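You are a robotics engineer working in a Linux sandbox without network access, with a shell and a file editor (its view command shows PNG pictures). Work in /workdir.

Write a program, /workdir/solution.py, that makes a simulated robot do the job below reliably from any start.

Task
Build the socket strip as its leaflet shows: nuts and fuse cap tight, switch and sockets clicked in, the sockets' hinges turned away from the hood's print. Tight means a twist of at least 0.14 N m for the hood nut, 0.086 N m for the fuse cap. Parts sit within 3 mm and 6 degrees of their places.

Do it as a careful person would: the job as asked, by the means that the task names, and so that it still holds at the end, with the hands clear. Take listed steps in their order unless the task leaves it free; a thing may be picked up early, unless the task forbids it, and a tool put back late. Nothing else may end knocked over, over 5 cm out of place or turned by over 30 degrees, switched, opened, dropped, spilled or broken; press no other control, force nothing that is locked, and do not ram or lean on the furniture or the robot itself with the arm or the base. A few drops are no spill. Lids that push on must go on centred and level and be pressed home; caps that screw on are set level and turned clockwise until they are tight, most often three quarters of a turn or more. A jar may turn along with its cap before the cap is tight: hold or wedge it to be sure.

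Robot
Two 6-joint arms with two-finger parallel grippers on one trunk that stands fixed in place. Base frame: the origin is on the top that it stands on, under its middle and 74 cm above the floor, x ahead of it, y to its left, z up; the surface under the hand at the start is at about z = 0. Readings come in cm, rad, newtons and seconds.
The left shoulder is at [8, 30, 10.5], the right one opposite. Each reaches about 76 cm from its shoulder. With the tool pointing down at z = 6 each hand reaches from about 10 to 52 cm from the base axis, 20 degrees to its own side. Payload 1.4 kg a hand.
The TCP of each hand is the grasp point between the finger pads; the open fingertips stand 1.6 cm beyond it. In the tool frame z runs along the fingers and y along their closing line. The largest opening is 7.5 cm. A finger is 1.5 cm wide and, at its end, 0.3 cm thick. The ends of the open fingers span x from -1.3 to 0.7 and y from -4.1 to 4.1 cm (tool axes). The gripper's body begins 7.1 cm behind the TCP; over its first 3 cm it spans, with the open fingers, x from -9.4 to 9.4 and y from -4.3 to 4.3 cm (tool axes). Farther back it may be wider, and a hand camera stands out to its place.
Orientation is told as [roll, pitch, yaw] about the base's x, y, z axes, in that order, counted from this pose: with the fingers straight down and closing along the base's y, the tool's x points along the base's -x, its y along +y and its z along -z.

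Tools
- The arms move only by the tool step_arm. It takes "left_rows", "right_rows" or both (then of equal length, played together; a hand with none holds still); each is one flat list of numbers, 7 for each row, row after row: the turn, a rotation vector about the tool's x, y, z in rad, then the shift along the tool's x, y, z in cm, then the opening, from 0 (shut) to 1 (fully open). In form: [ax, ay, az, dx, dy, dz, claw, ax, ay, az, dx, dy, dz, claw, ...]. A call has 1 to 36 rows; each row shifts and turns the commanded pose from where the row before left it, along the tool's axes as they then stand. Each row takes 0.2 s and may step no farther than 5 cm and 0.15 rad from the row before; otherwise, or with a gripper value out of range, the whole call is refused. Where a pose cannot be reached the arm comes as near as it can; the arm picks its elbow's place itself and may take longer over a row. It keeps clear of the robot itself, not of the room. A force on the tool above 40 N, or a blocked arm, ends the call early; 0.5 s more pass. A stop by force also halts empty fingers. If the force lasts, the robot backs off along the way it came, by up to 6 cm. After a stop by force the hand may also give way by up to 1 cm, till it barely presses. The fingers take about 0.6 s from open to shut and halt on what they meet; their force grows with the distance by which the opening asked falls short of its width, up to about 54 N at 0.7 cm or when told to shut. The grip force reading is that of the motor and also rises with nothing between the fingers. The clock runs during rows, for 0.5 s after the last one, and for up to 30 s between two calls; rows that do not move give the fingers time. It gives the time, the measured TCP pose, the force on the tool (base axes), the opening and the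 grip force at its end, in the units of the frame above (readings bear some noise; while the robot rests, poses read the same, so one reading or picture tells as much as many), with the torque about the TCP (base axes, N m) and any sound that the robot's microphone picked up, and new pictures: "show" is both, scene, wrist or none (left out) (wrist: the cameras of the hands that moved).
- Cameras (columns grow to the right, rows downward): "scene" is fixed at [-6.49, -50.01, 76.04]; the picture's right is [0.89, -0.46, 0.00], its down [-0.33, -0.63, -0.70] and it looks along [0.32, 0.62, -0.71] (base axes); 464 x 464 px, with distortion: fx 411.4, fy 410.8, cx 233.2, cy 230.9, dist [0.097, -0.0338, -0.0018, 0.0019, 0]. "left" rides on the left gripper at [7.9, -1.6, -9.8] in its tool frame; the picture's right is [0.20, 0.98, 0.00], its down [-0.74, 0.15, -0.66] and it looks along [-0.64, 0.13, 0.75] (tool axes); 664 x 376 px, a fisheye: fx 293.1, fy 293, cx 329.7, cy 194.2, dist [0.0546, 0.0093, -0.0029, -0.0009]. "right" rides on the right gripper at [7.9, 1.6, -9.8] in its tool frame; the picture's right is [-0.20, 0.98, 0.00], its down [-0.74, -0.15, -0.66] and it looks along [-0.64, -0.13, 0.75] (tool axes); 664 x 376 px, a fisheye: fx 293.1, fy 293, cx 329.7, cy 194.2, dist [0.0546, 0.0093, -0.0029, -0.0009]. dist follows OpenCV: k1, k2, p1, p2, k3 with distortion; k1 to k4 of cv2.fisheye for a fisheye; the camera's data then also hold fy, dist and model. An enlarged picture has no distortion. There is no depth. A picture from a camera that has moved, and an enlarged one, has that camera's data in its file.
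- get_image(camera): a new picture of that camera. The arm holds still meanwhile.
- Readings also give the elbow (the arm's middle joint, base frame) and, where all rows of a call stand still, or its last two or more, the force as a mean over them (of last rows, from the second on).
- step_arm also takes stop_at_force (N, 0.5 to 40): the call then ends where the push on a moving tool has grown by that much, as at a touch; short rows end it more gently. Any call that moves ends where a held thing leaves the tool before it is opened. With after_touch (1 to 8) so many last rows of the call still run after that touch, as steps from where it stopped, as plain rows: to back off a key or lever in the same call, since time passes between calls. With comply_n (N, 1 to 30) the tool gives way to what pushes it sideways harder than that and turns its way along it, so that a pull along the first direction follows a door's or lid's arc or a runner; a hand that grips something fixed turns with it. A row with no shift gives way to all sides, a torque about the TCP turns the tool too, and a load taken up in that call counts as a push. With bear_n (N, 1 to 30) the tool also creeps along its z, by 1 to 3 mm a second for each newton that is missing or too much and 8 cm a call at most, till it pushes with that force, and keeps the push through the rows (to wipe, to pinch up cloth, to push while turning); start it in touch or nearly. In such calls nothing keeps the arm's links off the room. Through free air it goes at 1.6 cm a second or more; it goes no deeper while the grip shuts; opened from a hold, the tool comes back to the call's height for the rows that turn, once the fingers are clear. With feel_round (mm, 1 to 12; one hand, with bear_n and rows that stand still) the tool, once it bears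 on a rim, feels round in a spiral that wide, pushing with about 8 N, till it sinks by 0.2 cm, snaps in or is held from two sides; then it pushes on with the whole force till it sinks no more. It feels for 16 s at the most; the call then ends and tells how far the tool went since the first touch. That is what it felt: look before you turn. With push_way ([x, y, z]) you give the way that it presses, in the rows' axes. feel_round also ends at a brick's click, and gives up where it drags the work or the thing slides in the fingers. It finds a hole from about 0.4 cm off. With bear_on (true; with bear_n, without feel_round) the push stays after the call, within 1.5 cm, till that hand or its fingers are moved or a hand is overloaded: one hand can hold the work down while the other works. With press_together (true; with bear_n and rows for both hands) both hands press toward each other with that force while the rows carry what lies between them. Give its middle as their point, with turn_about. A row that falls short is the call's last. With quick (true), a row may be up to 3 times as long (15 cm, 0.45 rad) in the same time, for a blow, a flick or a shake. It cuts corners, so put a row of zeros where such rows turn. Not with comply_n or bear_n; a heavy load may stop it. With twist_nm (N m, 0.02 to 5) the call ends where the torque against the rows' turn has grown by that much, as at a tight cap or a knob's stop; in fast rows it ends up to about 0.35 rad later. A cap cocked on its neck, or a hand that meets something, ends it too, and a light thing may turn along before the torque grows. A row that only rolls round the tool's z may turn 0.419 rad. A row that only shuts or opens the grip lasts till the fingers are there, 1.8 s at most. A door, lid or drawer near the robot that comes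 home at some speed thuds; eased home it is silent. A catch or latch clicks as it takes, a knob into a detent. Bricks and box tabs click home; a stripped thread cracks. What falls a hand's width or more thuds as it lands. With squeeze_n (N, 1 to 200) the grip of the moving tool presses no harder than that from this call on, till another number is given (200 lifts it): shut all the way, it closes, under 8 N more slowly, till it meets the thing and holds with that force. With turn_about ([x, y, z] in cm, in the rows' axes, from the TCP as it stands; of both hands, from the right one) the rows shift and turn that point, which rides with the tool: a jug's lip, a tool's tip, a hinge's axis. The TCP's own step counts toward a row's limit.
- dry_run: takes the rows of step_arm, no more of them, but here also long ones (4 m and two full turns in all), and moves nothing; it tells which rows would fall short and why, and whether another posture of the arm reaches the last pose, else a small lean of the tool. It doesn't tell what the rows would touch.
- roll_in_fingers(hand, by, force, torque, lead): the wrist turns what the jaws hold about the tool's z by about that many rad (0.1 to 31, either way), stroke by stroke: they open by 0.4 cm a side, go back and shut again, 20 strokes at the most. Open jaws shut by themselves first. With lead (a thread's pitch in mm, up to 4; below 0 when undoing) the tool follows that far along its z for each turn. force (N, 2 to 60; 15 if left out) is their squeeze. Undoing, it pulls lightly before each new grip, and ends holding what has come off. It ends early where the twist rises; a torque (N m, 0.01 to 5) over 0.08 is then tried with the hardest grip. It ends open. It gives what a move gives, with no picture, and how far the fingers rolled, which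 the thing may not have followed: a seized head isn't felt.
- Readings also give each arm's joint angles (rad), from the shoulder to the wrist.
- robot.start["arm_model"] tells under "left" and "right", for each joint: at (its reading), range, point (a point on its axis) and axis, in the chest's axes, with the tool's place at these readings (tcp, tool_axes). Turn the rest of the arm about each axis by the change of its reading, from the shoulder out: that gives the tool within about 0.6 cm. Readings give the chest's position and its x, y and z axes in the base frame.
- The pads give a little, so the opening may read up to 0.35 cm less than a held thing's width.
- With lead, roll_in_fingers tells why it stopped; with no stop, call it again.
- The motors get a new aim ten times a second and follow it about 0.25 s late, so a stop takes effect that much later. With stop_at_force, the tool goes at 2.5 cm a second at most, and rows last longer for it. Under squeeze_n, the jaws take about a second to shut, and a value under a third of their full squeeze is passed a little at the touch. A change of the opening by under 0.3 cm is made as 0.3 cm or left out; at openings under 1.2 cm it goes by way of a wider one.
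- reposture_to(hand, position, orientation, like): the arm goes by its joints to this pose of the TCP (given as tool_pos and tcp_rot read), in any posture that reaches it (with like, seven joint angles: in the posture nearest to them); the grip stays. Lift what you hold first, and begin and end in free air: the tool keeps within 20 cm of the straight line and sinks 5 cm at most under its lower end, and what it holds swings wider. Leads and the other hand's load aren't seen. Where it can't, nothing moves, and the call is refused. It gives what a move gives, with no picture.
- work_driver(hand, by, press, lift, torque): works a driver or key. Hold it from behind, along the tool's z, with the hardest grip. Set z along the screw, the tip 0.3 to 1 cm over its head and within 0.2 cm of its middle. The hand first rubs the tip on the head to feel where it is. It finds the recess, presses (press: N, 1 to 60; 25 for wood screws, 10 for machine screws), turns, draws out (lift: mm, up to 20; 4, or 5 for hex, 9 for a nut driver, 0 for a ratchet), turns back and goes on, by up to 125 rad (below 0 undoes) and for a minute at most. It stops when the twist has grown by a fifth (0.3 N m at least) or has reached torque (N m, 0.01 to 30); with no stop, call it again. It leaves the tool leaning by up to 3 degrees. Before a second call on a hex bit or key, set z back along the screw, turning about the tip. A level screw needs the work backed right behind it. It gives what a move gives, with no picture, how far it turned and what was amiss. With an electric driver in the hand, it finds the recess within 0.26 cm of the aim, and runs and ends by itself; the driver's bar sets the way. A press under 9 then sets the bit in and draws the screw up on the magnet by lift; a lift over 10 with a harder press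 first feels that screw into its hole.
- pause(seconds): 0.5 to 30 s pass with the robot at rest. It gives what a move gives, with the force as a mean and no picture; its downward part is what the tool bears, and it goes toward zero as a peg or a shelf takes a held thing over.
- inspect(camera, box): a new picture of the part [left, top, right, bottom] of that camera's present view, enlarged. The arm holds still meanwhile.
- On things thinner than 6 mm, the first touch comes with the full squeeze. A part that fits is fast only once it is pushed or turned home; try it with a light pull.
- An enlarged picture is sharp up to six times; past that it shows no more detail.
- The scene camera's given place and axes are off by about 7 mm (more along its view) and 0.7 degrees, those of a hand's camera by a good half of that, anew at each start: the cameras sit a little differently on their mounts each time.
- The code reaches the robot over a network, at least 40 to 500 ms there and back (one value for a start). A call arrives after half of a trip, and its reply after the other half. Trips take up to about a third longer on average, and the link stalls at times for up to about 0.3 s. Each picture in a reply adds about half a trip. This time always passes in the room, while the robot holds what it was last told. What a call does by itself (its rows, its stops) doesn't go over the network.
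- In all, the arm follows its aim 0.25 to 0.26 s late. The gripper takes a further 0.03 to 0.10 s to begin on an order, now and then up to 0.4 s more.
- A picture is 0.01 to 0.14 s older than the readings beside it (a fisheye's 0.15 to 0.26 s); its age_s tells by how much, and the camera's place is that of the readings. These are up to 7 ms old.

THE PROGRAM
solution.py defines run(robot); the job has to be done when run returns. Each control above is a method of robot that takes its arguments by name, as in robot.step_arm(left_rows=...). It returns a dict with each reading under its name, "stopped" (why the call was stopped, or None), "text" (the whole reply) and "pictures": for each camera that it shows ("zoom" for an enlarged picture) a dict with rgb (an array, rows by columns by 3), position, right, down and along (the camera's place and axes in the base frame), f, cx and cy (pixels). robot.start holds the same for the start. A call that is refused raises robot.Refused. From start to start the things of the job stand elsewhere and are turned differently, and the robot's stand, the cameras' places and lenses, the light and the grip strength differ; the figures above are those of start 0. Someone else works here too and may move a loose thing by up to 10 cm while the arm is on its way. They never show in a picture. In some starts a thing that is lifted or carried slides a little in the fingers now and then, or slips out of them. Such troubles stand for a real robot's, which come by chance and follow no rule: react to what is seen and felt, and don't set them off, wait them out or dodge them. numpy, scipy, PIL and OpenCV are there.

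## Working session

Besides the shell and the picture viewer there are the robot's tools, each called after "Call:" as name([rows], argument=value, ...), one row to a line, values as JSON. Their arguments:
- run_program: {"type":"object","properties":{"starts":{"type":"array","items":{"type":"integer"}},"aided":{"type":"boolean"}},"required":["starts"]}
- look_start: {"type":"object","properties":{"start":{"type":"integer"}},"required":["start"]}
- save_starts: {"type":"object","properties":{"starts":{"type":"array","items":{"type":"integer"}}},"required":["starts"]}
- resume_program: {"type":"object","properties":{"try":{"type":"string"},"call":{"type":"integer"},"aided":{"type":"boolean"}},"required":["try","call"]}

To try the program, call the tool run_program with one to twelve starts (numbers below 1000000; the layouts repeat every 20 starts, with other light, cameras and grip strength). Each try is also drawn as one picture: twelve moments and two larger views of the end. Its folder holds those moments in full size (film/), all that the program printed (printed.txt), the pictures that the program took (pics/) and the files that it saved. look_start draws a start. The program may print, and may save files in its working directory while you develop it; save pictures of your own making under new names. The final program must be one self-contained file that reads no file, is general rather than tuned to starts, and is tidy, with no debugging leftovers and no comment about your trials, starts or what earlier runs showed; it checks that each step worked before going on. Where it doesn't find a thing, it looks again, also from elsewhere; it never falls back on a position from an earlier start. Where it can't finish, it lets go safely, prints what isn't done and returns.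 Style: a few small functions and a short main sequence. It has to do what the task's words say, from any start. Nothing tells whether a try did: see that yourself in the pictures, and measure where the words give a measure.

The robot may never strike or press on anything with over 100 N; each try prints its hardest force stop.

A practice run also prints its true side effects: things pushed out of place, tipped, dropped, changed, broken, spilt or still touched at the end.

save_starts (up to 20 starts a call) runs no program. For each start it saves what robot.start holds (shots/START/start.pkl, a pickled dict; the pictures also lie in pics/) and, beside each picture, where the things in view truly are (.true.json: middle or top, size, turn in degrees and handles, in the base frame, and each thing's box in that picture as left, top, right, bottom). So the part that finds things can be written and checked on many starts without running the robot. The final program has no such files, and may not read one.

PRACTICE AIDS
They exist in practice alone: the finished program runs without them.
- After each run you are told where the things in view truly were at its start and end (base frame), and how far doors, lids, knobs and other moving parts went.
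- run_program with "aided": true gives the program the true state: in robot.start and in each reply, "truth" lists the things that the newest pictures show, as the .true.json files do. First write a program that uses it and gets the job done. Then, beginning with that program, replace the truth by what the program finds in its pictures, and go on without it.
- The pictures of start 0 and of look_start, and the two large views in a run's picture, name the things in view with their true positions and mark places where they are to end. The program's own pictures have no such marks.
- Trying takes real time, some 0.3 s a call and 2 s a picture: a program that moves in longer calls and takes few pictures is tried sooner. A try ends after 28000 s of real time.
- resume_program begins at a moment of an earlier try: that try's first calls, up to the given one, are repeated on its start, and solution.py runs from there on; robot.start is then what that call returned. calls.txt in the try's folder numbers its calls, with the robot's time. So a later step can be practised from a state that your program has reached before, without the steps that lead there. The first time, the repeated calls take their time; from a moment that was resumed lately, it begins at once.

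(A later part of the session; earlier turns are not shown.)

```bash
cd /workdir && ls && wc -l src/*.py
```

```text
dev
pics
runs
shots
solution.py
src
start0
   48 src/a_geometry.py
   99 src/b_solids.py
  134 src/c_shapes.py
  164 src/d_vision.py
  203 src/e_arm.py
  107 src/f_parts.py
   73 src/g_top.py
   94 src/h_scene.py
  109 src/i_motion.py
  146 src/j_plan.py
  109 src/k_search.py
   98 src/l_work.py
  184 src/m_fit.py
  111 src/n_fasten.py
   46 src/o_main.py
 1725 total
```

```bash
cd /workdir && cat src/a_geometry.py src/b_solids.py src/c_shapes.py
```

```text
import contextlib
import functools
import itertools
from collections import namedtuple

import cv2
import numpy as np
from scipy.spatial import ConvexHull
from scipy.spatial.transform import Rotation

# ---------------------------------------------------------------- geometry

inv = np.linalg.inv
norm = np.linalg.norm


def pose(position=(0, 0, 0), turn=(0, 0, 0)):
    """A 4 x 4 pose from a position and a rotation vector or matrix."""
    out, turn = np.eye(4), np.asarray(turn, float)
    out[:3, :3] = turn if turn.ndim == 2 else cv2.Rodrigues(turn)[0]
    out[:3, 3] = position
    return out


def shift(x=0.0, y=0.0, z=0.0):
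    return pose((x, y, z))


def spin(x=0.0, y=0.0, z=0.0):
    """A turn whose rotation vector is given in degrees."""
    return pose(turn=np.radians([x, y, z]))


def twist(frame):
    """Position and rotation vector of a pose, as six numbers."""
    return np.r_[frame[:3, 3], Rotation.from_matrix(frame[:3, :3]).as_rotvec()]


def apply(frame, points):
    return np.asarray(points, float) @ frame[:3, :3].T + frame[:3, 3]


def heading(frame):
    return np.degrees(np.arctan2(frame[1, 0], frame[0, 0]))


def wrap(degrees):
    return (degrees + 180) % 360 - 180
# ---------------------------------------------------------------- solid models

Solid = namedtuple("Solid", "points colour hole", defaults=[False])


def box(xs, ys, zs, colour):
    return Solid(np.array(list(itertools.product(xs, ys, zs)), float), colour)


def lathe(profile, colour, at=(0, 0), sides=28):
    """The solid that (radius, height) pairs sweep round an upright axis."""
    angles = np.arange(sides) * 2 * np.pi / sides
    return Solid(np.array([(at[0] + r * np.cos(a), at[1] + r * np.sin(a), z)
                           for r, z in profile for a in angles]), colour)


def disc(radius, zs, colour, at=(0, 0), sides=28):
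    return lathe([(radius, z) for z in zs], colour, at, sides)


def moved(frame, solid):
    return solid._replace(points=apply(frame, solid.points))


def hole(solid):
    return solid._replace(hole=True)


def both(value):
    return -value, value


class Shape:
    """Convex solids with their edges and a ray caster. A hole is cut out of the solids before it."""

    def __init__(self, solids):
        self.solids = solids
        self.points = np.vstack([solid.points for solid in solids])
        planes, owner, edges, first = [], [], [], 0
        for index, solid in enumerate(solids):
            hull = ConvexHull(solid.points)
            faces = hull.equations
            same = (faces[:, :3] @ faces[:, :3].T > 1 - 1e-7).argmax(1)
            kept, face = np.unique(same, return_inverse=True)
            for i, neighbours in enumerate(hull.neighbors):
                for corner, j in enumerate(neighbours):
                    if face[i] < face[j]:
                        ends = first + np.delete(hull.simplices[i], corner)
                        edges.append([*ends, len(planes) + face[i], len(planes) + face[j]])
            planes += list(faces[kept])
            owner += [index] * len(kept)
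            first += len(solid.points)
        self.planes, self.owner, self.edges = np.array(planes), np.array(owner), np.array(edges)
        self.starts = np.searchsorted(self.owner, np.arange(len(solids)))
        self.holes = np.array([solid.hole for solid in solids])
        self.colours = np.array([solid.colour for solid in solids], float)

    def cast(self, frame, eye, rays):
        """Depth and shaded colour that each ray from the eye meets, the shape being at frame."""
        eye, rays = apply(inv(frame), eye), (rays @ frame[:3, :3]).astype(np.float32)
        rate = rays @ self.planes[:, :3].T.astype(np.float32)
        rate[rate == 0] = 1e-9
        depth = -(self.planes @ np.r_[eye, 1]).astype(np.float32) / rate
        enter = np.maximum.reduceat(np.where(rate < 0, depth, 0), self.starts, axis=1)
        leave = np.minimum.reduceat(np.where(rate > 0, depth, 1e6), self.starts, axis=1)
        met, wall = enter.copy(), np.tile(np.arange(len(self.solids)), (len(rays), 1))
        for h in np.flatnonzero(self.holes):
            inside = (met[:, :h] > enter[:, [h]] - 1e-3) & (met[:, :h] < leave[:, [h]])
            met[:, :h], wall[:, :h] = np.where(inside, leave[:, [h]], met[:, :h]), np.where(inside, h, wall[:, :h])
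        met[(met > leave - 1e-3) | self.holes] = 1e6
        rows, nearest = np.arange(len(rays)), met.argmin(1)
        met, wall = met[rows, nearest], wall[rows, nearest]
        face = np.where(self.owner == wall[:, None], np.abs(depth - met[:, None]), 1e9).argmin(1)
        upward = np.clip(self.planes[face, :3] @ frame[2, :3], 0, 1)
        return met, self.colours[wall] * (0.62 + 0.38 * upward[:, None])

    def drawn_edges(self, eye):
        """Point numbers of the edges that are creases or outlines for an eye in the shape's frame."""
        one, other = self.planes[self.edges[:, 2]], self.planes[self.edges[:, 3]]
        sees_one, sees_other = one @ np.r_[eye, 1] > 0, other @ np.r_[eye, 1] > 0
        crease = (one[:, :3] * other[:, :3]).sum(1) < 0.8
        return self.edges[(sees_one != sees_other) | (crease & sees_one), :2]

    def distance(self, points):
        """About how far each point, in the shape's frame, is outside it."""
        heights = np.maximum.reduceat(points @ self.planes[:, :3].T + self.planes[:, 3], self.starts, axis=1)
        return heights[:, ~self.holes].min(1)

    def wire(self):
        """Points along the edges."""
        ends = self.points[self.edges[:, :2]]
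        points = [ends[:, 0] + share * (ends[:, 1] - ends[:, 0]) for share in np.linspace(0, 1, 7)]
        return np.unique(np.vstack(points).round(2), axis=0)

    def gap(self, points, most):
        """The least distance of any of the points, if it is under the most."""
        near = ((points > self.points.min(0) - most) & (points < self.points.max(0) + most)).all(1)
        return self.distance(points[near]).min(initial=most)
# ---------------------------------------------------------------- the shapes of the kit (cm)
# The strip's x runs from the gland's end to the sockets' end; the hood's print is on its -y side.

MAT, GREY, FLOOR = (122, 134, 124), (110, 114, 117), (90, 94, 97)
BLACK, WHITE, STEEL, DARK = (46, 46, 46), (208, 206, 197), (290, 290, 285), (52, 51, 48)
BROWN, GREEN, BLUE, NAVY = (112, 68, 42), (54, 126, 54), (50, 74, 155), (46, 58, 147)
BRASS, ORANGE, RED, YELLOW = (190, 145, 50), (225, 110, 52), (198, 46, 38), (218, 175, 38)
WOOD, GLASS, NICKEL, SHADE = (155, 118, 76), (235, 222, 205), (190, 186, 180), (10, 10, 10)

STUDS, TUBE, SWITCH_X, SOCKET_XS = (-13.0, 14.0), -9.4, -6.2, (-1.4, 4.2, 9.8)
LANES = {"brown": (-2, BROWN), "green": (0, GREEN), "blue": (2, BLUE)}


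def base_shape():
    solids = [box((-16.1, 16.05), both(3.25), (0.05, 0.3), FLOOR), box((15.85, 16.15), both(3.35), (0, 0.9), GREY),
              disc(0.7, (0.3, 5.03), BLACK, (TUBE, 0)), disc(0.36, (5.02, 5.032), SHADE, (TUBE, 0), 20)]
    for side in (-1, 1):
        solids += [box(xs, np.multiply(side, ys), zs, GREY) for xs, ys, zs in [
            (both(16.15), (3.05, 3.35), (0, 0.9)), ((-16.15, -15.85), (1.4, 3.35), (0, 0.9)),
            ((-15.38, -14.62), (1.35, 1.55), (0.3, 2.1)), ((-15.38, -15.19), (1, 1.55), (0.3, 2.1)),
            ((-14.81, -14.62), (1, 1.55), (0.3, 2.1)), ((-7.32, -5.08), (1.95, 2.12), (0.3, 0.8))]]
        solids.append(box((SWITCH_X + 0.95 * side, SWITCH_X + 1.12 * side), both(2.12), (0.3, 0.8), GREY))
    for x in STUDS:
        solids += [disc(0.6, (0.3, 3.78), GREY, (x, 0), 20),
                   lathe([(0.25, 3.78), (0.25, 5.65), (0.12, 5.8)], STEEL, (x, 0), 14)]
    for y, colour in LANES.values():
        solids.append(box((-1, 9.4), (y - 0.3, y + 0.3), (0.29, 0.303), colour))
        for end, wall, mouth in ((-3.81, -3.64, -2.4), (12.21, 12.04, 10.8)):
            solids.append(box((end, wall), (y - 0.52, y + 0.52), (0.3, 0.88), GREY))
            solids += [box((end, mouth), (y + 0.35 * side, y + 0.52 * side), (0.3, 0.88), GREY) for side in (-1, 1)]
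    return Shape(solids)


def hood_shape():
    plate = (3.6, 3.8)
    holes = [disc(0.315, plate, NICKEL, (x, 0), 16) for x in STUDS]
    holes += [disc(1.84, plate, NICKEL, (x, 0), 40) for x in SOCKET_XS]
    holes += [disc(0.75, plate, NICKEL, (TUBE, 0), 24), box((-15.8, -15.5), both(0.99), (0, 2.2), NICKEL),
              box((SWITCH_X - 1.04, SWITCH_X + 1.04), both(1.435), plate, NICKEL)]
    return Shape([box(both(15.5), both(2.7), (0.1, 3.602), (60, 62, 58)),
                  box(both(15.8), both(3), (0, 3.8), WHITE), *map(hole, holes)])


def bar_shape(colour):
    clips = [box((x - 0.38, x + 0.38), both(0.18), (1.1, 1.38), BRASS) for x in (-5.6, 0, 5.6)]
    return Shape([box(both(7.8), both(0.295), (0, 1.1), colour), box(both(7.4), both(0.05), (1.1, 1.25), BRASS), *clips])


def block_shape():
    screws = [lathe([(0.257, 1.47), (0.18, 1.49)], WHITE, (x, y), 12) for x in both(0.4) for y in (-1.21, 0, 1.21)]
    return Shape([box(both(0.893), both(1.895), (0, 1.47), ORANGE), *screws])


def gland_shape():
    turned = [disc(0.89, (0.13, 0.85), BLACK), moved(spin(z=30), disc(1.385, (0.85, 1.75), BLACK, sides=6)),
              lathe([(1.134, 1.75), (1.02, 2.37), (0.63, 2.75)], BLACK)]
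    return Shape([box(both(0.13), both(1.29), (0, 2.4), BLACK),
                  *(moved(shift(z=1.2) @ spin(y=-90), solid) for solid in turned)])


def nut_shape():
    return Shape([disc(1.05, (0, 1.2), BLACK), disc(0.28, (1.19, 1.202), SHADE, sides=16)])


def cap_shape():
    return Shape([disc(0.97, (0, 1.6), YELLOW)])


def fuse_shape():
    return Shape([disc(0.29, (0.65, 2.55), GLASS, sides=16),
                  disc(0.3, (2.55, 3.2), NICKEL, sides=16), disc(0.3, (0, 0.65), NICKEL, sides=16)])


def holder_shape():
    return Shape([box(both(1.78), both(1.78), (0, 1.38), WOOD)])


def switch_shape():
    rocker = [Solid(np.array([(x, y, z) for x in both(0.895) for y, z in ((0, 2), (end, 2), (0, 2.42), (end, top))]), RED)
              for end, top in ((-1.2, 2.43), (1.2, 2.66))]
    return Shape([box(both(0.975), both(1.39), (0, 1.78), BLACK), box(both(1.25), both(1.65), (1.78, 2), BLACK), *rocker])


def socket_shape():
    """The lid's hinge is on the +y side."""
    corners = [disc(0.49, (2.33, 2.65), NAVY, (x, y), 12).points for x in both(2.01) for y in both(2.01)]
    return Shape([Solid(np.vstack(corners), NAVY), disc(1.79, (1, 2.33), BLACK),
                  lathe([(2.175, 2.65), (2.175, 3.6), (1.85, 3.73)], NAVY, sides=36),
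                  box(both(0.79), (2.03, 2.63), (3.27, 3.63), NAVY), box(both(0.81), (-2.68, -1.9), (3.28, 3.43), NAVY),
                  *(box((0.89 * side, 1.11 * side), (2, 2.62), (2.65, 3.57), NAVY) for side in (-1, 1)),
                  *(hole(disc(0.2, (2.33, 2.65), NAVY, (x, y), 10)) for x in both(1.9) for y in both(1.9))])


def board(x, ys, z):
    """A leaflet that leans back by 30 degrees from its lower edge."""
    return Solid(np.array([(x + dx, y, z + dz) for y in ys for dx, dz in ((0, 0), (17.3, 0), (17.3, 30))]), WHITE)


def leaflet_shape():
    """The leaflet on its wooden foot; the middle of the foot's front is the origin of the workplace."""
    return Shape([box((0, 2), both(21.6), (0, 2.8), WOOD), board(0.5, both(21), 2.8), box((2, 20), both(21.6), (0, 2.8), BROWN)])


def neighbour_shapes():
    """What stands beside the workplace: a leaflet and the scrap tray on the left, another kit on the right."""
    return [Shape([solid]) for solid in (board(-11.3, (36.8, 80), 0), box((-38.5, -24.5), (36, 49.5), (0, 4), YELLOW),
                                         box((-35, -7), (-60, -35), (0, 2.5), GREY), box((0, 20), (-80, -44), (0, 9), WOOD))]


def mount_shapes():
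    """The robot's pole and the plates under its arms."""
    return [Shape([disc(4.9, (0, 8), DARK, sides=12), disc(2.5, (8, 50), DARK, sides=8)]),
            *(Shape([box((2.4, 9.4), (y - 10, y + 10), (0, 0.4), DARK)]) for y in both(30))]


FINGERTIP = 1.6
FINGER = [(FINGERTIP, 0.5, -0.45, 0, 0.33), (-0.825, 0.44, -2.68, 0.055, 0.76), (-5, 0.65, -6.65, 0.39, 2.24)]


@functools.lru_cache(None)
def finger_shape(width):
    """Both fingers in the tool's frame; FINGER lists cuts as z, front x, back x, inner y and outer y."""
    return Shape([Solid(np.array([(x, side * (width / 2 + y), z) for z, front, back, inner, outer in cuts
                                  for x, y in ((front, inner), (front, outer), (back, inner), (back, inner + 0.25))]), DARK)
                  for side in (-1, 1) for cuts in (FINGER[:2], FINGER[1:])])


@functools.lru_cache(None)
def hand_shape(width):
    """The fingers with the gripper's body and camera."""
    fingers = finger_shape(width).solids
    roots = [solid.points[solid.points[:, 2] < -4] for solid in fingers]
    neck = Solid(np.vstack([*roots, box((-9.4, 1), both(4.3), [-7.1], DARK).points]), DARK)
    return Shape([*fingers, neck, box((-9.4, 10.5), both(4.3), (-12, -7.1), DARK)])
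```

```bash
cd /workdir && cat src/d_vision.py src/e_arm.py
```

```text
# ---------------------------------------------------------------- fitting shapes to pictures

Body = namedtuple("Body", "shape frame blind", defaults=[False])
Outline = namedtuple("Outline", "points normals contrast ends along")
Fit = namedtuple("Fit", "frame quality count info")
FAIR, GOOD, SURE = 0.3, 0.45, 0.58  # shares of a shape's edges that a picture bears out
VIVID = np.float32(2.5 * np.eye(3) - 0.5)  # hue counts for more than brightness, which shadows change


class Picture:
    """An enlarged picture with its pinhole camera."""

    def __init__(self, data, frame):
        self.frame, self.rgb = frame, data["rgb"]
        self.f, self.centre = data["f"], np.array([data["cx"], data["cy"]])
        self.size = np.array(self.rgb.shape[1::-1])
        self.levels = {}

    @property
    def eye(self):
        return self.frame[:3, 3]

    def pixels(self, points):
        seen = apply(inv(self.frame), points)
        return self.centre + self.f * seen[..., :2] / np.maximum(seen[..., 2:], 0.5)

    def rays(self, pixels):
        flat = (pixels - self.centre) / self.f
        return np.c_[flat, np.ones(len(flat))] @ self.frame[:3, :3].T

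    def bounds(self, body):
        pixels = self.pixels(apply(body.frame, body.shape.points))
        return np.clip(pixels.min(0) - 20, 0, self.size), np.clip(pixels.max(0) + 20, 0, self.size)

    def holds(self, pixels, margin=4):
        return ((pixels > margin) & (pixels < self.size - 1 - margin)).all(-1)

    def gradients(self, step=1):
        """Colour steps across and down the picture shrunk by step, in grey levels of a sharp edge."""
        if step not in self.levels:
            smooth = cv2.GaussianBlur(self.rgb @ VIVID, (0, 0), 0.9 * step)[::step, ::step]
            gain = 0.42 * 130 / np.clip(np.median(self.rgb), 70, 190)
            self.levels[step] = [cv2.Sobel(smooth, -1, *way) * np.float32(gain) for way in ((1, 0), (0, 1))]
        return self.levels[step]


def outline(picture, body, others, spacing=5.0, limit=900):
    """Points on a body's visible edges, with the colour step that is expected across each."""
    shape, frame = body.shape, body.frame
    ends = shape.drawn_edges(apply(inv(frame), picture.eye))
    tips = picture.pixels(apply(frame, shape.points[ends]))
    length = np.minimum(norm(tips[:, 1] - tips[:, 0], axis=1), 2500)
    total = np.r_[0, np.cumsum(length)]
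    marks = np.arange(spacing / 2, total[-1], spacing)
    edge = np.searchsorted(total, marks) - 1
    ends, along = ends[edge], (marks - total[edge]) / length[edge]
    run = shape.points[ends[:, 1]] - shape.points[ends[:, 0]]
    points = shape.points[ends[:, 0]] + along[:, None] * run
    pixels = picture.pixels(apply(frame, points))
    depth = apply(inv(picture.frame) @ frame, points)[:, 2]
    keep = np.flatnonzero(picture.holds(pixels) & (depth > 2))
    if len(keep) > 2 * limit:
        keep = keep[np.linspace(0, len(keep) - 1, 2 * limit).astype(int)]
    ends, along, run, points, pixels, depth = (a[keep] for a in (ends, along, run, points, pixels, depth))
    normals = (picture.pixels(apply(frame, points + 1e-3 * run)) - pixels)[:, ::-1] * [1, -1]
    normals /= norm(normals, axis=1, keepdims=True) + 1e-12
    rays = picture.rays(np.vstack([pixels, pixels - 1.5 * normals, pixels + 1.5 * normals]))
    nearest, colour = np.full(len(rays), 1e5), np.tile(np.array(MAT, float), (len(rays), 1))
    for each in [body, *others]:
        met, shade = each.shape.cast(each.frame, picture.eye, rays)
        colour[met < nearest] = np.nan if each.blind else shade[met < nearest]
        nearest = np.minimum(nearest, met)
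    _, before, after = colour.reshape(3, -1, 3)
    contrast = np.nan_to_num(after - before) @ VIVID
    seen = (nearest[:len(points)] > depth - 0.04) & (norm(contrast, axis=1) > 24)
    return Outline(*(a[seen] for a in (points, normals, contrast, ends, along)))


def importance(edges):
    return np.minimum(norm(edges.contrast, axis=1) / 150, 1)


def agreement(step, expected):
    """How well a measured colour step bears out an edge of the expected size, from 0 to 1."""
    return np.tanh(np.maximum(step, 0) / (10 + 0.25 * expected)) ** 2


def edge_offsets(picture, frame, edges, reach):
    """Offsets and strengths of the matching colour steps across each outline point."""
    offsets = np.arange(-reach - 1, reach + 2, dtype=float)
    pixels = picture.pixels(apply(frame, edges.points))
    grid = (pixels[:, None] + offsets[:, None] * edges.normals[:, None]).astype(np.float32)
    across, down = (cv2.remap(g, grid, None, cv2.INTER_LINEAR) for g in picture.gradients(1))
    steps = across * edges.normals[:, None, :1] + down * edges.normals[:, None, 1:]
    size = norm(edges.contrast, axis=1, keepdims=True)
    profile = np.einsum("nsc,nc->ns", steps, edges.contrast / size)
    low, mid, high = profile[:, :-2], profile[:, 1:-1], profile[:, 2:]
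    peak = (mid > low) & (mid >= high)
    fine = np.where(peak, 0.5 * (low - high) / np.minimum(low - 2 * mid + high, -1e-6), 0)
    return offsets[1:-1] + fine, peak * agreement(mid, size)


def edge_rates(picture, frame, edges):
    """Pixels that each outline point moves across its edge for a twist of the body in its own frame."""
    relative = inv(picture.frame) @ frame
    seen = apply(relative, edges.points)
    inward = -(edges.normals * seen[:, :2]).sum(1) / seen[:, 2]
    pull = (np.c_[edges.normals, inward] * picture.f / seen[:, 2:]) @ relative[:3, :3]
    return np.c_[pull, np.cross(edges.points, pull)]


def nearest_edges(offsets, strength, moved_by, width):
    """For each outline point, the way to the edge that most likely is its own, and the trust in it."""
    gaps = offsets - moved_by[:, None]
    weight = strength * np.exp(-0.5 * (gaps / width) ** 2)
    total = weight.sum(1)
    return (weight * gaps).sum(1) / (total + 1e-9), total / (total + 0.25)


def leeway(shifts, turns):
    """The covariance of a pose that may be off by so many cm and degrees along and about its axes."""
    return np.diag(np.r_[np.ones(3) * shifts, np.ones(3) * np.radians(turns)] ** 2)


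def refine(picture, body, others, prior, spread, reaches=(12, 6, 3)):
    """Fit a body to the picture's edges; spread is the covariance of its pose about the prior."""
    frame, stiffness = body.frame, inv(spread)
    for reach in reaches:
        edges = outline(picture, body._replace(frame=frame), others)
        if len(edges.points) < 8:
            return Fit(frame, 0.0, 0, stiffness)
        offsets, strength = edge_offsets(picture, frame, edges, reach)
        rates, step = edge_rates(picture, frame, edges), np.zeros(6)
        drift = twist(inv(prior) @ frame)
        for width in np.geomspace(0.6 * reach, max(0.2 * reach, 0.8), 6):
            gaps, trust = nearest_edges(offsets, strength, rates @ step, width)
            weight = trust * importance(edges) / (8 * (0.3 + 0.2 * width) ** 2)
            info = rates.T @ (weight[:, None] * rates) + stiffness
            step += np.linalg.solve(info, rates.T @ (weight * gaps) - stiffness @ (drift + step))
        frame = frame @ pose(step[:3], step[3:])
    slack = np.clip(0.03 * picture.f / norm(frame[:3, 3] - picture.eye), 1.6, 3)
    near = np.exp(-0.5 * ((offsets - (rates @ step)[:, None]) / slack) ** 2)
    return Fit(frame, np.average((strength * near).max(1), weights=importance(edges)), len(near), info)


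def slide(picture, body, others, reach, step=3):
    """The frame that the best shift across the picture, by up to reach cm, gives a body, and its score."""
    edges = outline(picture, body, others, spacing=2.0 * step, limit=200)
    if len(edges.points) < 8:
        return 0.0, body.frame
    points = apply(body.frame, edges.points)
    depth = np.median(apply(inv(picture.frame), points)[:, 2])
    span = int(reach * picture.f / depth / step) + 1
    field = np.pad(np.dstack(picture.gradients(step)), ((span, span + 1), (span, span + 1), (0, 0)))
    size = norm(edges.contrast, axis=1)
    weight = importance(edges)
    probes = (edges.normals[:, :, None] * (edges.contrast / size[:, None])[:, None]).reshape(-1, 6)
    score = np.zeros((2 * span + 1,) * 2, np.float32)
    corners = np.round(picture.pixels(points) / step).astype(int)
    for (u, v), probe, expected, w in zip(corners, probes.astype(np.float32), size, weight):
        score += w * agreement(field[v:v + 2 * span + 1, u:u + 2 * span + 1] @ probe, np.float32(expected))
    v, u = np.unravel_index(score.argmax(), score.shape)
    way = picture.frame[:3, :2] @ (np.array([u, v]) - span) * step * depth / picture.f
    return score.max() / weight.sum(), shift(*way) @ body.frame
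# ---------------------------------------------------------------- arms

JOINTS = [0, 1, 3, 4, 5, 6]
DOWN = spin(y=180)
WIDEST = 7.5
DRAG = np.array([0.0045, 0.012, 0.0085, 0.006, 0.005, 0.005])  # rad by which friction keeps each joint behind
STIFFNESS = np.array([80, 80, 80, 10, 10, 10]) * 100  # N cm per rad


class Failure(Exception):
    """A step did not work."""


def pointing(position, yaw=0.0, tilt=0.0):
    """A tool pose with the fingers down, facing yaw, and tilted forward by tilt."""
    return shift(*position) @ spin(z=yaw) @ spin(y=-tilt) @ DOWN


class Chain:
    """The kinematics of one arm: a swivel, three joints in an upright plane, and a wrist that leans and rolls."""

    def __init__(self, start, hand):
        model, chest = start["arm_model"][hand], np.array(start["chest position"])
        self.zero, self.points, self.axes = (np.array(model[key])[JOINTS] for key in ("at", "point", "axis"))
        self.points = self.points + chest
        self.axes /= norm(self.axes, axis=1, keepdims=True)
        self.low, self.high = np.array(model["range"])[JOINTS].T
        self.home = pose(model["tcp"] + chest, Rotation.from_matrix(np.transpose(model["tool_axes"])).as_matrix())
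        self.foot = self.points[0] * [1, 1, 0]
        lean, roll = apply(inv(self.home), self.points[4:])
        self.wrist = np.r_[roll[:2], lean[2]]
        self.links = norm(np.diff([*self.points[1:4], apply(self.home, self.wrist)], axis=0), axis=1)
        self.shoulder = complex(self.points[1, 2], norm((self.points[1] - self.foot)[:2]))
        self.signs = np.sign(self.axes[range(6), [2, 1, 1, 1, 0, 2]])
        self.datum = self.zero - self.signs * self.bends(self.home)

    def motion(self, angles):
        """The tool's pose and how each joint shifts and turns it."""
        turn, offset, axes, points = np.eye(3), np.zeros(3), np.zeros((6, 3)), np.zeros((6, 3))
        for i, angle in enumerate(angles - self.zero):
            axes[i], points[i] = turn @ self.axes[i], turn @ self.points[i] + offset
            turn = turn @ cv2.Rodrigues(self.axes[i] * angle)[0]
            offset = points[i] - turn @ self.points[i]
        frame = pose(offset, turn) @ self.home
        return frame, np.vstack([np.cross(axes, frame[:3, 3] - points).T, axes.T])

    def tool(self, angles):
        return self.motion(angles)[0]

    def bends(self, frame):
        """The angles between the links that put the tool at the frame; not numbers if it is too far."""
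        x, y, z = apply(frame, self.wrist) - self.foot
        swivel = np.arctan2(y, x)
        turn = pose(turn=(0, 0, -swivel)) @ frame @ DOWN
        pitch, lean, roll = np.arctan2(turn[0, 2], turn[2, 2]), -np.arcsin(turn[1, 2]), np.arctan2(*turn[1, :2])
        upper, fore, hand = self.links
        span = complex(z, np.hypot(x, y)) + hand * np.exp(1j * pitch) - self.shoulder
        cosine = (abs(span) ** 2 - upper ** 2 - fore ** 2) / (2 * upper * fore)
        elbow = np.arccos(cosine) if abs(cosine) < 0.98 else np.nan
        rise = np.angle(span) - np.angle(upper + fore * np.exp(1j * elbow))
        return np.array([swivel, rise, elbow, pitch - rise - elbow, lean, roll])

    def solve(self, frame):
        return self.datum + self.signs * self.bends(frame)

    def polish(self, frame, angles):
        """Bring angles that nearly give the frame right onto it."""
        now, rates = self.motion(angles)
        miss = np.r_[frame[:3, 3] - now[:3, 3], cv2.Rodrigues(frame[:3, :3] @ now[:3, :3].T)[0].ravel()]
        return angles + np.linalg.solve(rates, miss)


class Arm:
    """One arm with its camera. Its error, six joint offsets and a shift, is found by looking."""

    def __init__(self, robot, hand):
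        self.robot, self.hand, self.chain = robot, hand, Chain(robot.start, hand)
        self.lens = robot.start["pictures"][hand]
        self.error, self.opening, self.load, self.grip = np.zeros(9), WIDEST, None, None
        self.snags = []  # the postures in which it has been blocked
        self.note(robot.start)
        self.aim, self.command = self.read, self.tool
        axes = Rotation.from_matrix(np.transpose([self.lens[key] for key in ("right", "down", "along")]))
        self.mount = inv(self.tool) @ pose(self.lens["position"], axes.as_matrix())

    def note(self, reply):
        self.reply = reply
        turn = Rotation.from_euler("xyz", self.reading("tcp_rot")).as_matrix()
        frame = pose(self.reading("tool_pos"), turn) @ DOWN
        self.read = self.chain.polish(frame, np.array(self.reading("joint angles"))[JOINTS])

    def reading(self, name):
        return self.reply[f"{self.hand}_{name}"]

    def tool_at(self, angles):
        """Where the tool truly is at these readings."""
        return shift(*self.error[6:]) @ self.chain.tool(angles + self.error[:6])

    @property
    def tool(self):
        return self.tool_at(self.read)

    @property
    def width(self):
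        return self.reading("gripper_width")

    def solve(self, frame):
        """The readings at which the tool is truly at the frame."""
        frame = shift(*-self.error[6:]) @ frame
        angles = self.chain.solve(frame)
        if np.isnan(angles).any():
            raise Failure(f"the {self.hand} arm is too short")
        return self.chain.polish(frame, angles) - self.error[:6]

    def room(self, frame):
        """By how many rad the joints stay within their limits with the tool at the frame."""
        angles = self.chain.solve(shift(*-self.error[6:]) @ frame) - self.error[:6]
        room = np.minimum(angles - self.chain.low, self.chain.high - angles).min()
        return -1.0 if np.isnan(room) else room

    def rows(self, route, pace=1.0):
        """Rows, rounded as the robot takes them, through a list of joint angles, and the pose that they command."""
        rows, begin, command = [], self.aim, self.command
        for goal in np.clip(route, self.chain.low + 0.003, self.chain.high - 0.003):
            for count in itertools.count(max(1, int(np.abs(goal - begin).max() / 0.2 / pace))):
                frames = [self.chain.tool(angles) for angles in np.linspace(begin, goal, count + 1)]
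                steps = [twist(inv(a) @ b) for a, b in zip(frames, frames[1:])]
                if max(max(norm(step[:3]) / 4.8, norm(step[3:]) / 0.148) for step in steps) < pace:
                    break
            for frame in frames[1:]:
                step = twist(inv(command) @ frame)
                way, turn = step[:3].round(2), step[3:].round(4)
                rows.append([*turn, *way, self.opening / WIDEST])
                command = command @ pose(way, turn)
            begin = goal
        return np.array(rows), command

    def allows(self, route):
        """Whether the robot can follow the route without meeting itself."""
        rows = self.rows(route, pace=3)[0]
        return "fall short" not in self.robot.dry_run(**{self.hand + "_rows": rows.ravel().tolist()})["text"]

    def reset_aim(self):
        """Tell the arm to stay where it is, so that its aim is known again."""
        self.aim, self.command = self.read, self.chain.tool(self.read)
        self.note(self.robot.reposture_to(hand=self.hand, position=self.reading("tool_pos"),
                                          orientation=self.reading("tcp_rot")))

    def play(self, route, pace=1.0, **options):
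        """Follow the route; returns whether it ran to its end."""
        rows, self.command = self.rows(route, pace)
        self.aim = np.clip(route[-1], self.chain.low + 0.003, self.chain.high - 0.003)
        for first in range(0, len(rows), 36):
            self.note(self.robot.step_arm(**{self.hand + "_rows": rows[first:first + 36].ravel().tolist()}, **options))
            if self.reply["stopped"] or "out of reach" in self.reply["text"]:
                if "blocked" in self.reply["text"] or "out of reach" in self.reply["text"]:
                    self.snags.append(self.read)
                self.reset_aim()
                return False
        return True

    def picture(self, point, radius):
        """An enlarged picture of what lies within the radius round a point."""
        seen = apply(inv(self.tool @ self.mount), point)
        lens = self.lens
        matrix = np.array([[lens["f"], 0, lens["cx"]], [0, lens["fy"], lens["cy"]], [0, 0, 1]])
        middle = cv2.fisheye.projectPoints(seen[None, None], np.zeros(3), np.zeros(3), matrix, np.array(lens["dist"]))[0]
        half = np.clip(lens["f"] * np.arctan(radius / norm(seen)), 56, 230) * np.array([1, 0.5])
        middle = np.clip(middle.ravel(), half, lens["rgb"].shape[1::-1] - half)
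        reply = self.robot.inspect(camera=self.hand, box=np.r_[middle - half, middle + half].astype(int).tolist())
        return HandPicture(self, reply["pictures"]["zoom"])


class HandPicture(Picture):
    """A picture from a hand's camera, whose place follows the arm's calibration."""

    def __init__(self, arm, data):
        super().__init__(data, None)
        self.arm, self.read, self.width = arm, arm.read, round(arm.width, 1)
        self.update()
        hidden = np.zeros(self.rgb.shape[:2], np.uint8)
        loads = [apply(arm.grip, arm.load.shape.points)] if arm.load else []
        for points in [solid.points for solid in hand_shape(self.width).solids[:5]] + loads:
            cv2.fillConvexPoly(hidden, cv2.convexHull(self.pixels(apply(self.tool, points)).astype(np.int32)), 1)
        self.free = 1 - cv2.dilate(hidden, np.ones((15, 15)))

    def tones(self):
        """The picture's tones, balanced by the mat, which fills most of what lies below the camera."""
        pixels = np.mgrid[:self.size[0]:8, :self.size[1]:8].reshape(2, -1).T
        rays = self.rays(pixels)
        below = (self.free[pixels[:, 1], pixels[:, 0]] > 0) & (rays[:, 2] < -0.6 * norm(rays, axis=1))
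        colours = self.rgb[pixels[below, 1], pixels[below, 0]]
        off = (tones(colours) - tones(MAT))[:, :2]
        for width in (0.15, 0.08, 0.04):
            near = norm(off, axis=1) < max(width, np.percentile(norm(off, axis=1), 10))
            off -= np.median(off[near], axis=0)
        return tones(cv2.blur(self.rgb, (3, 3)) * (MAT / np.median(colours[near], axis=0)))

    def update(self):
        self.tool = self.arm.tool_at(self.read)
        self.frame = self.tool @ self.arm.mount
        self.fingers = Body(finger_shape(self.width), self.tool, blind=True)
```

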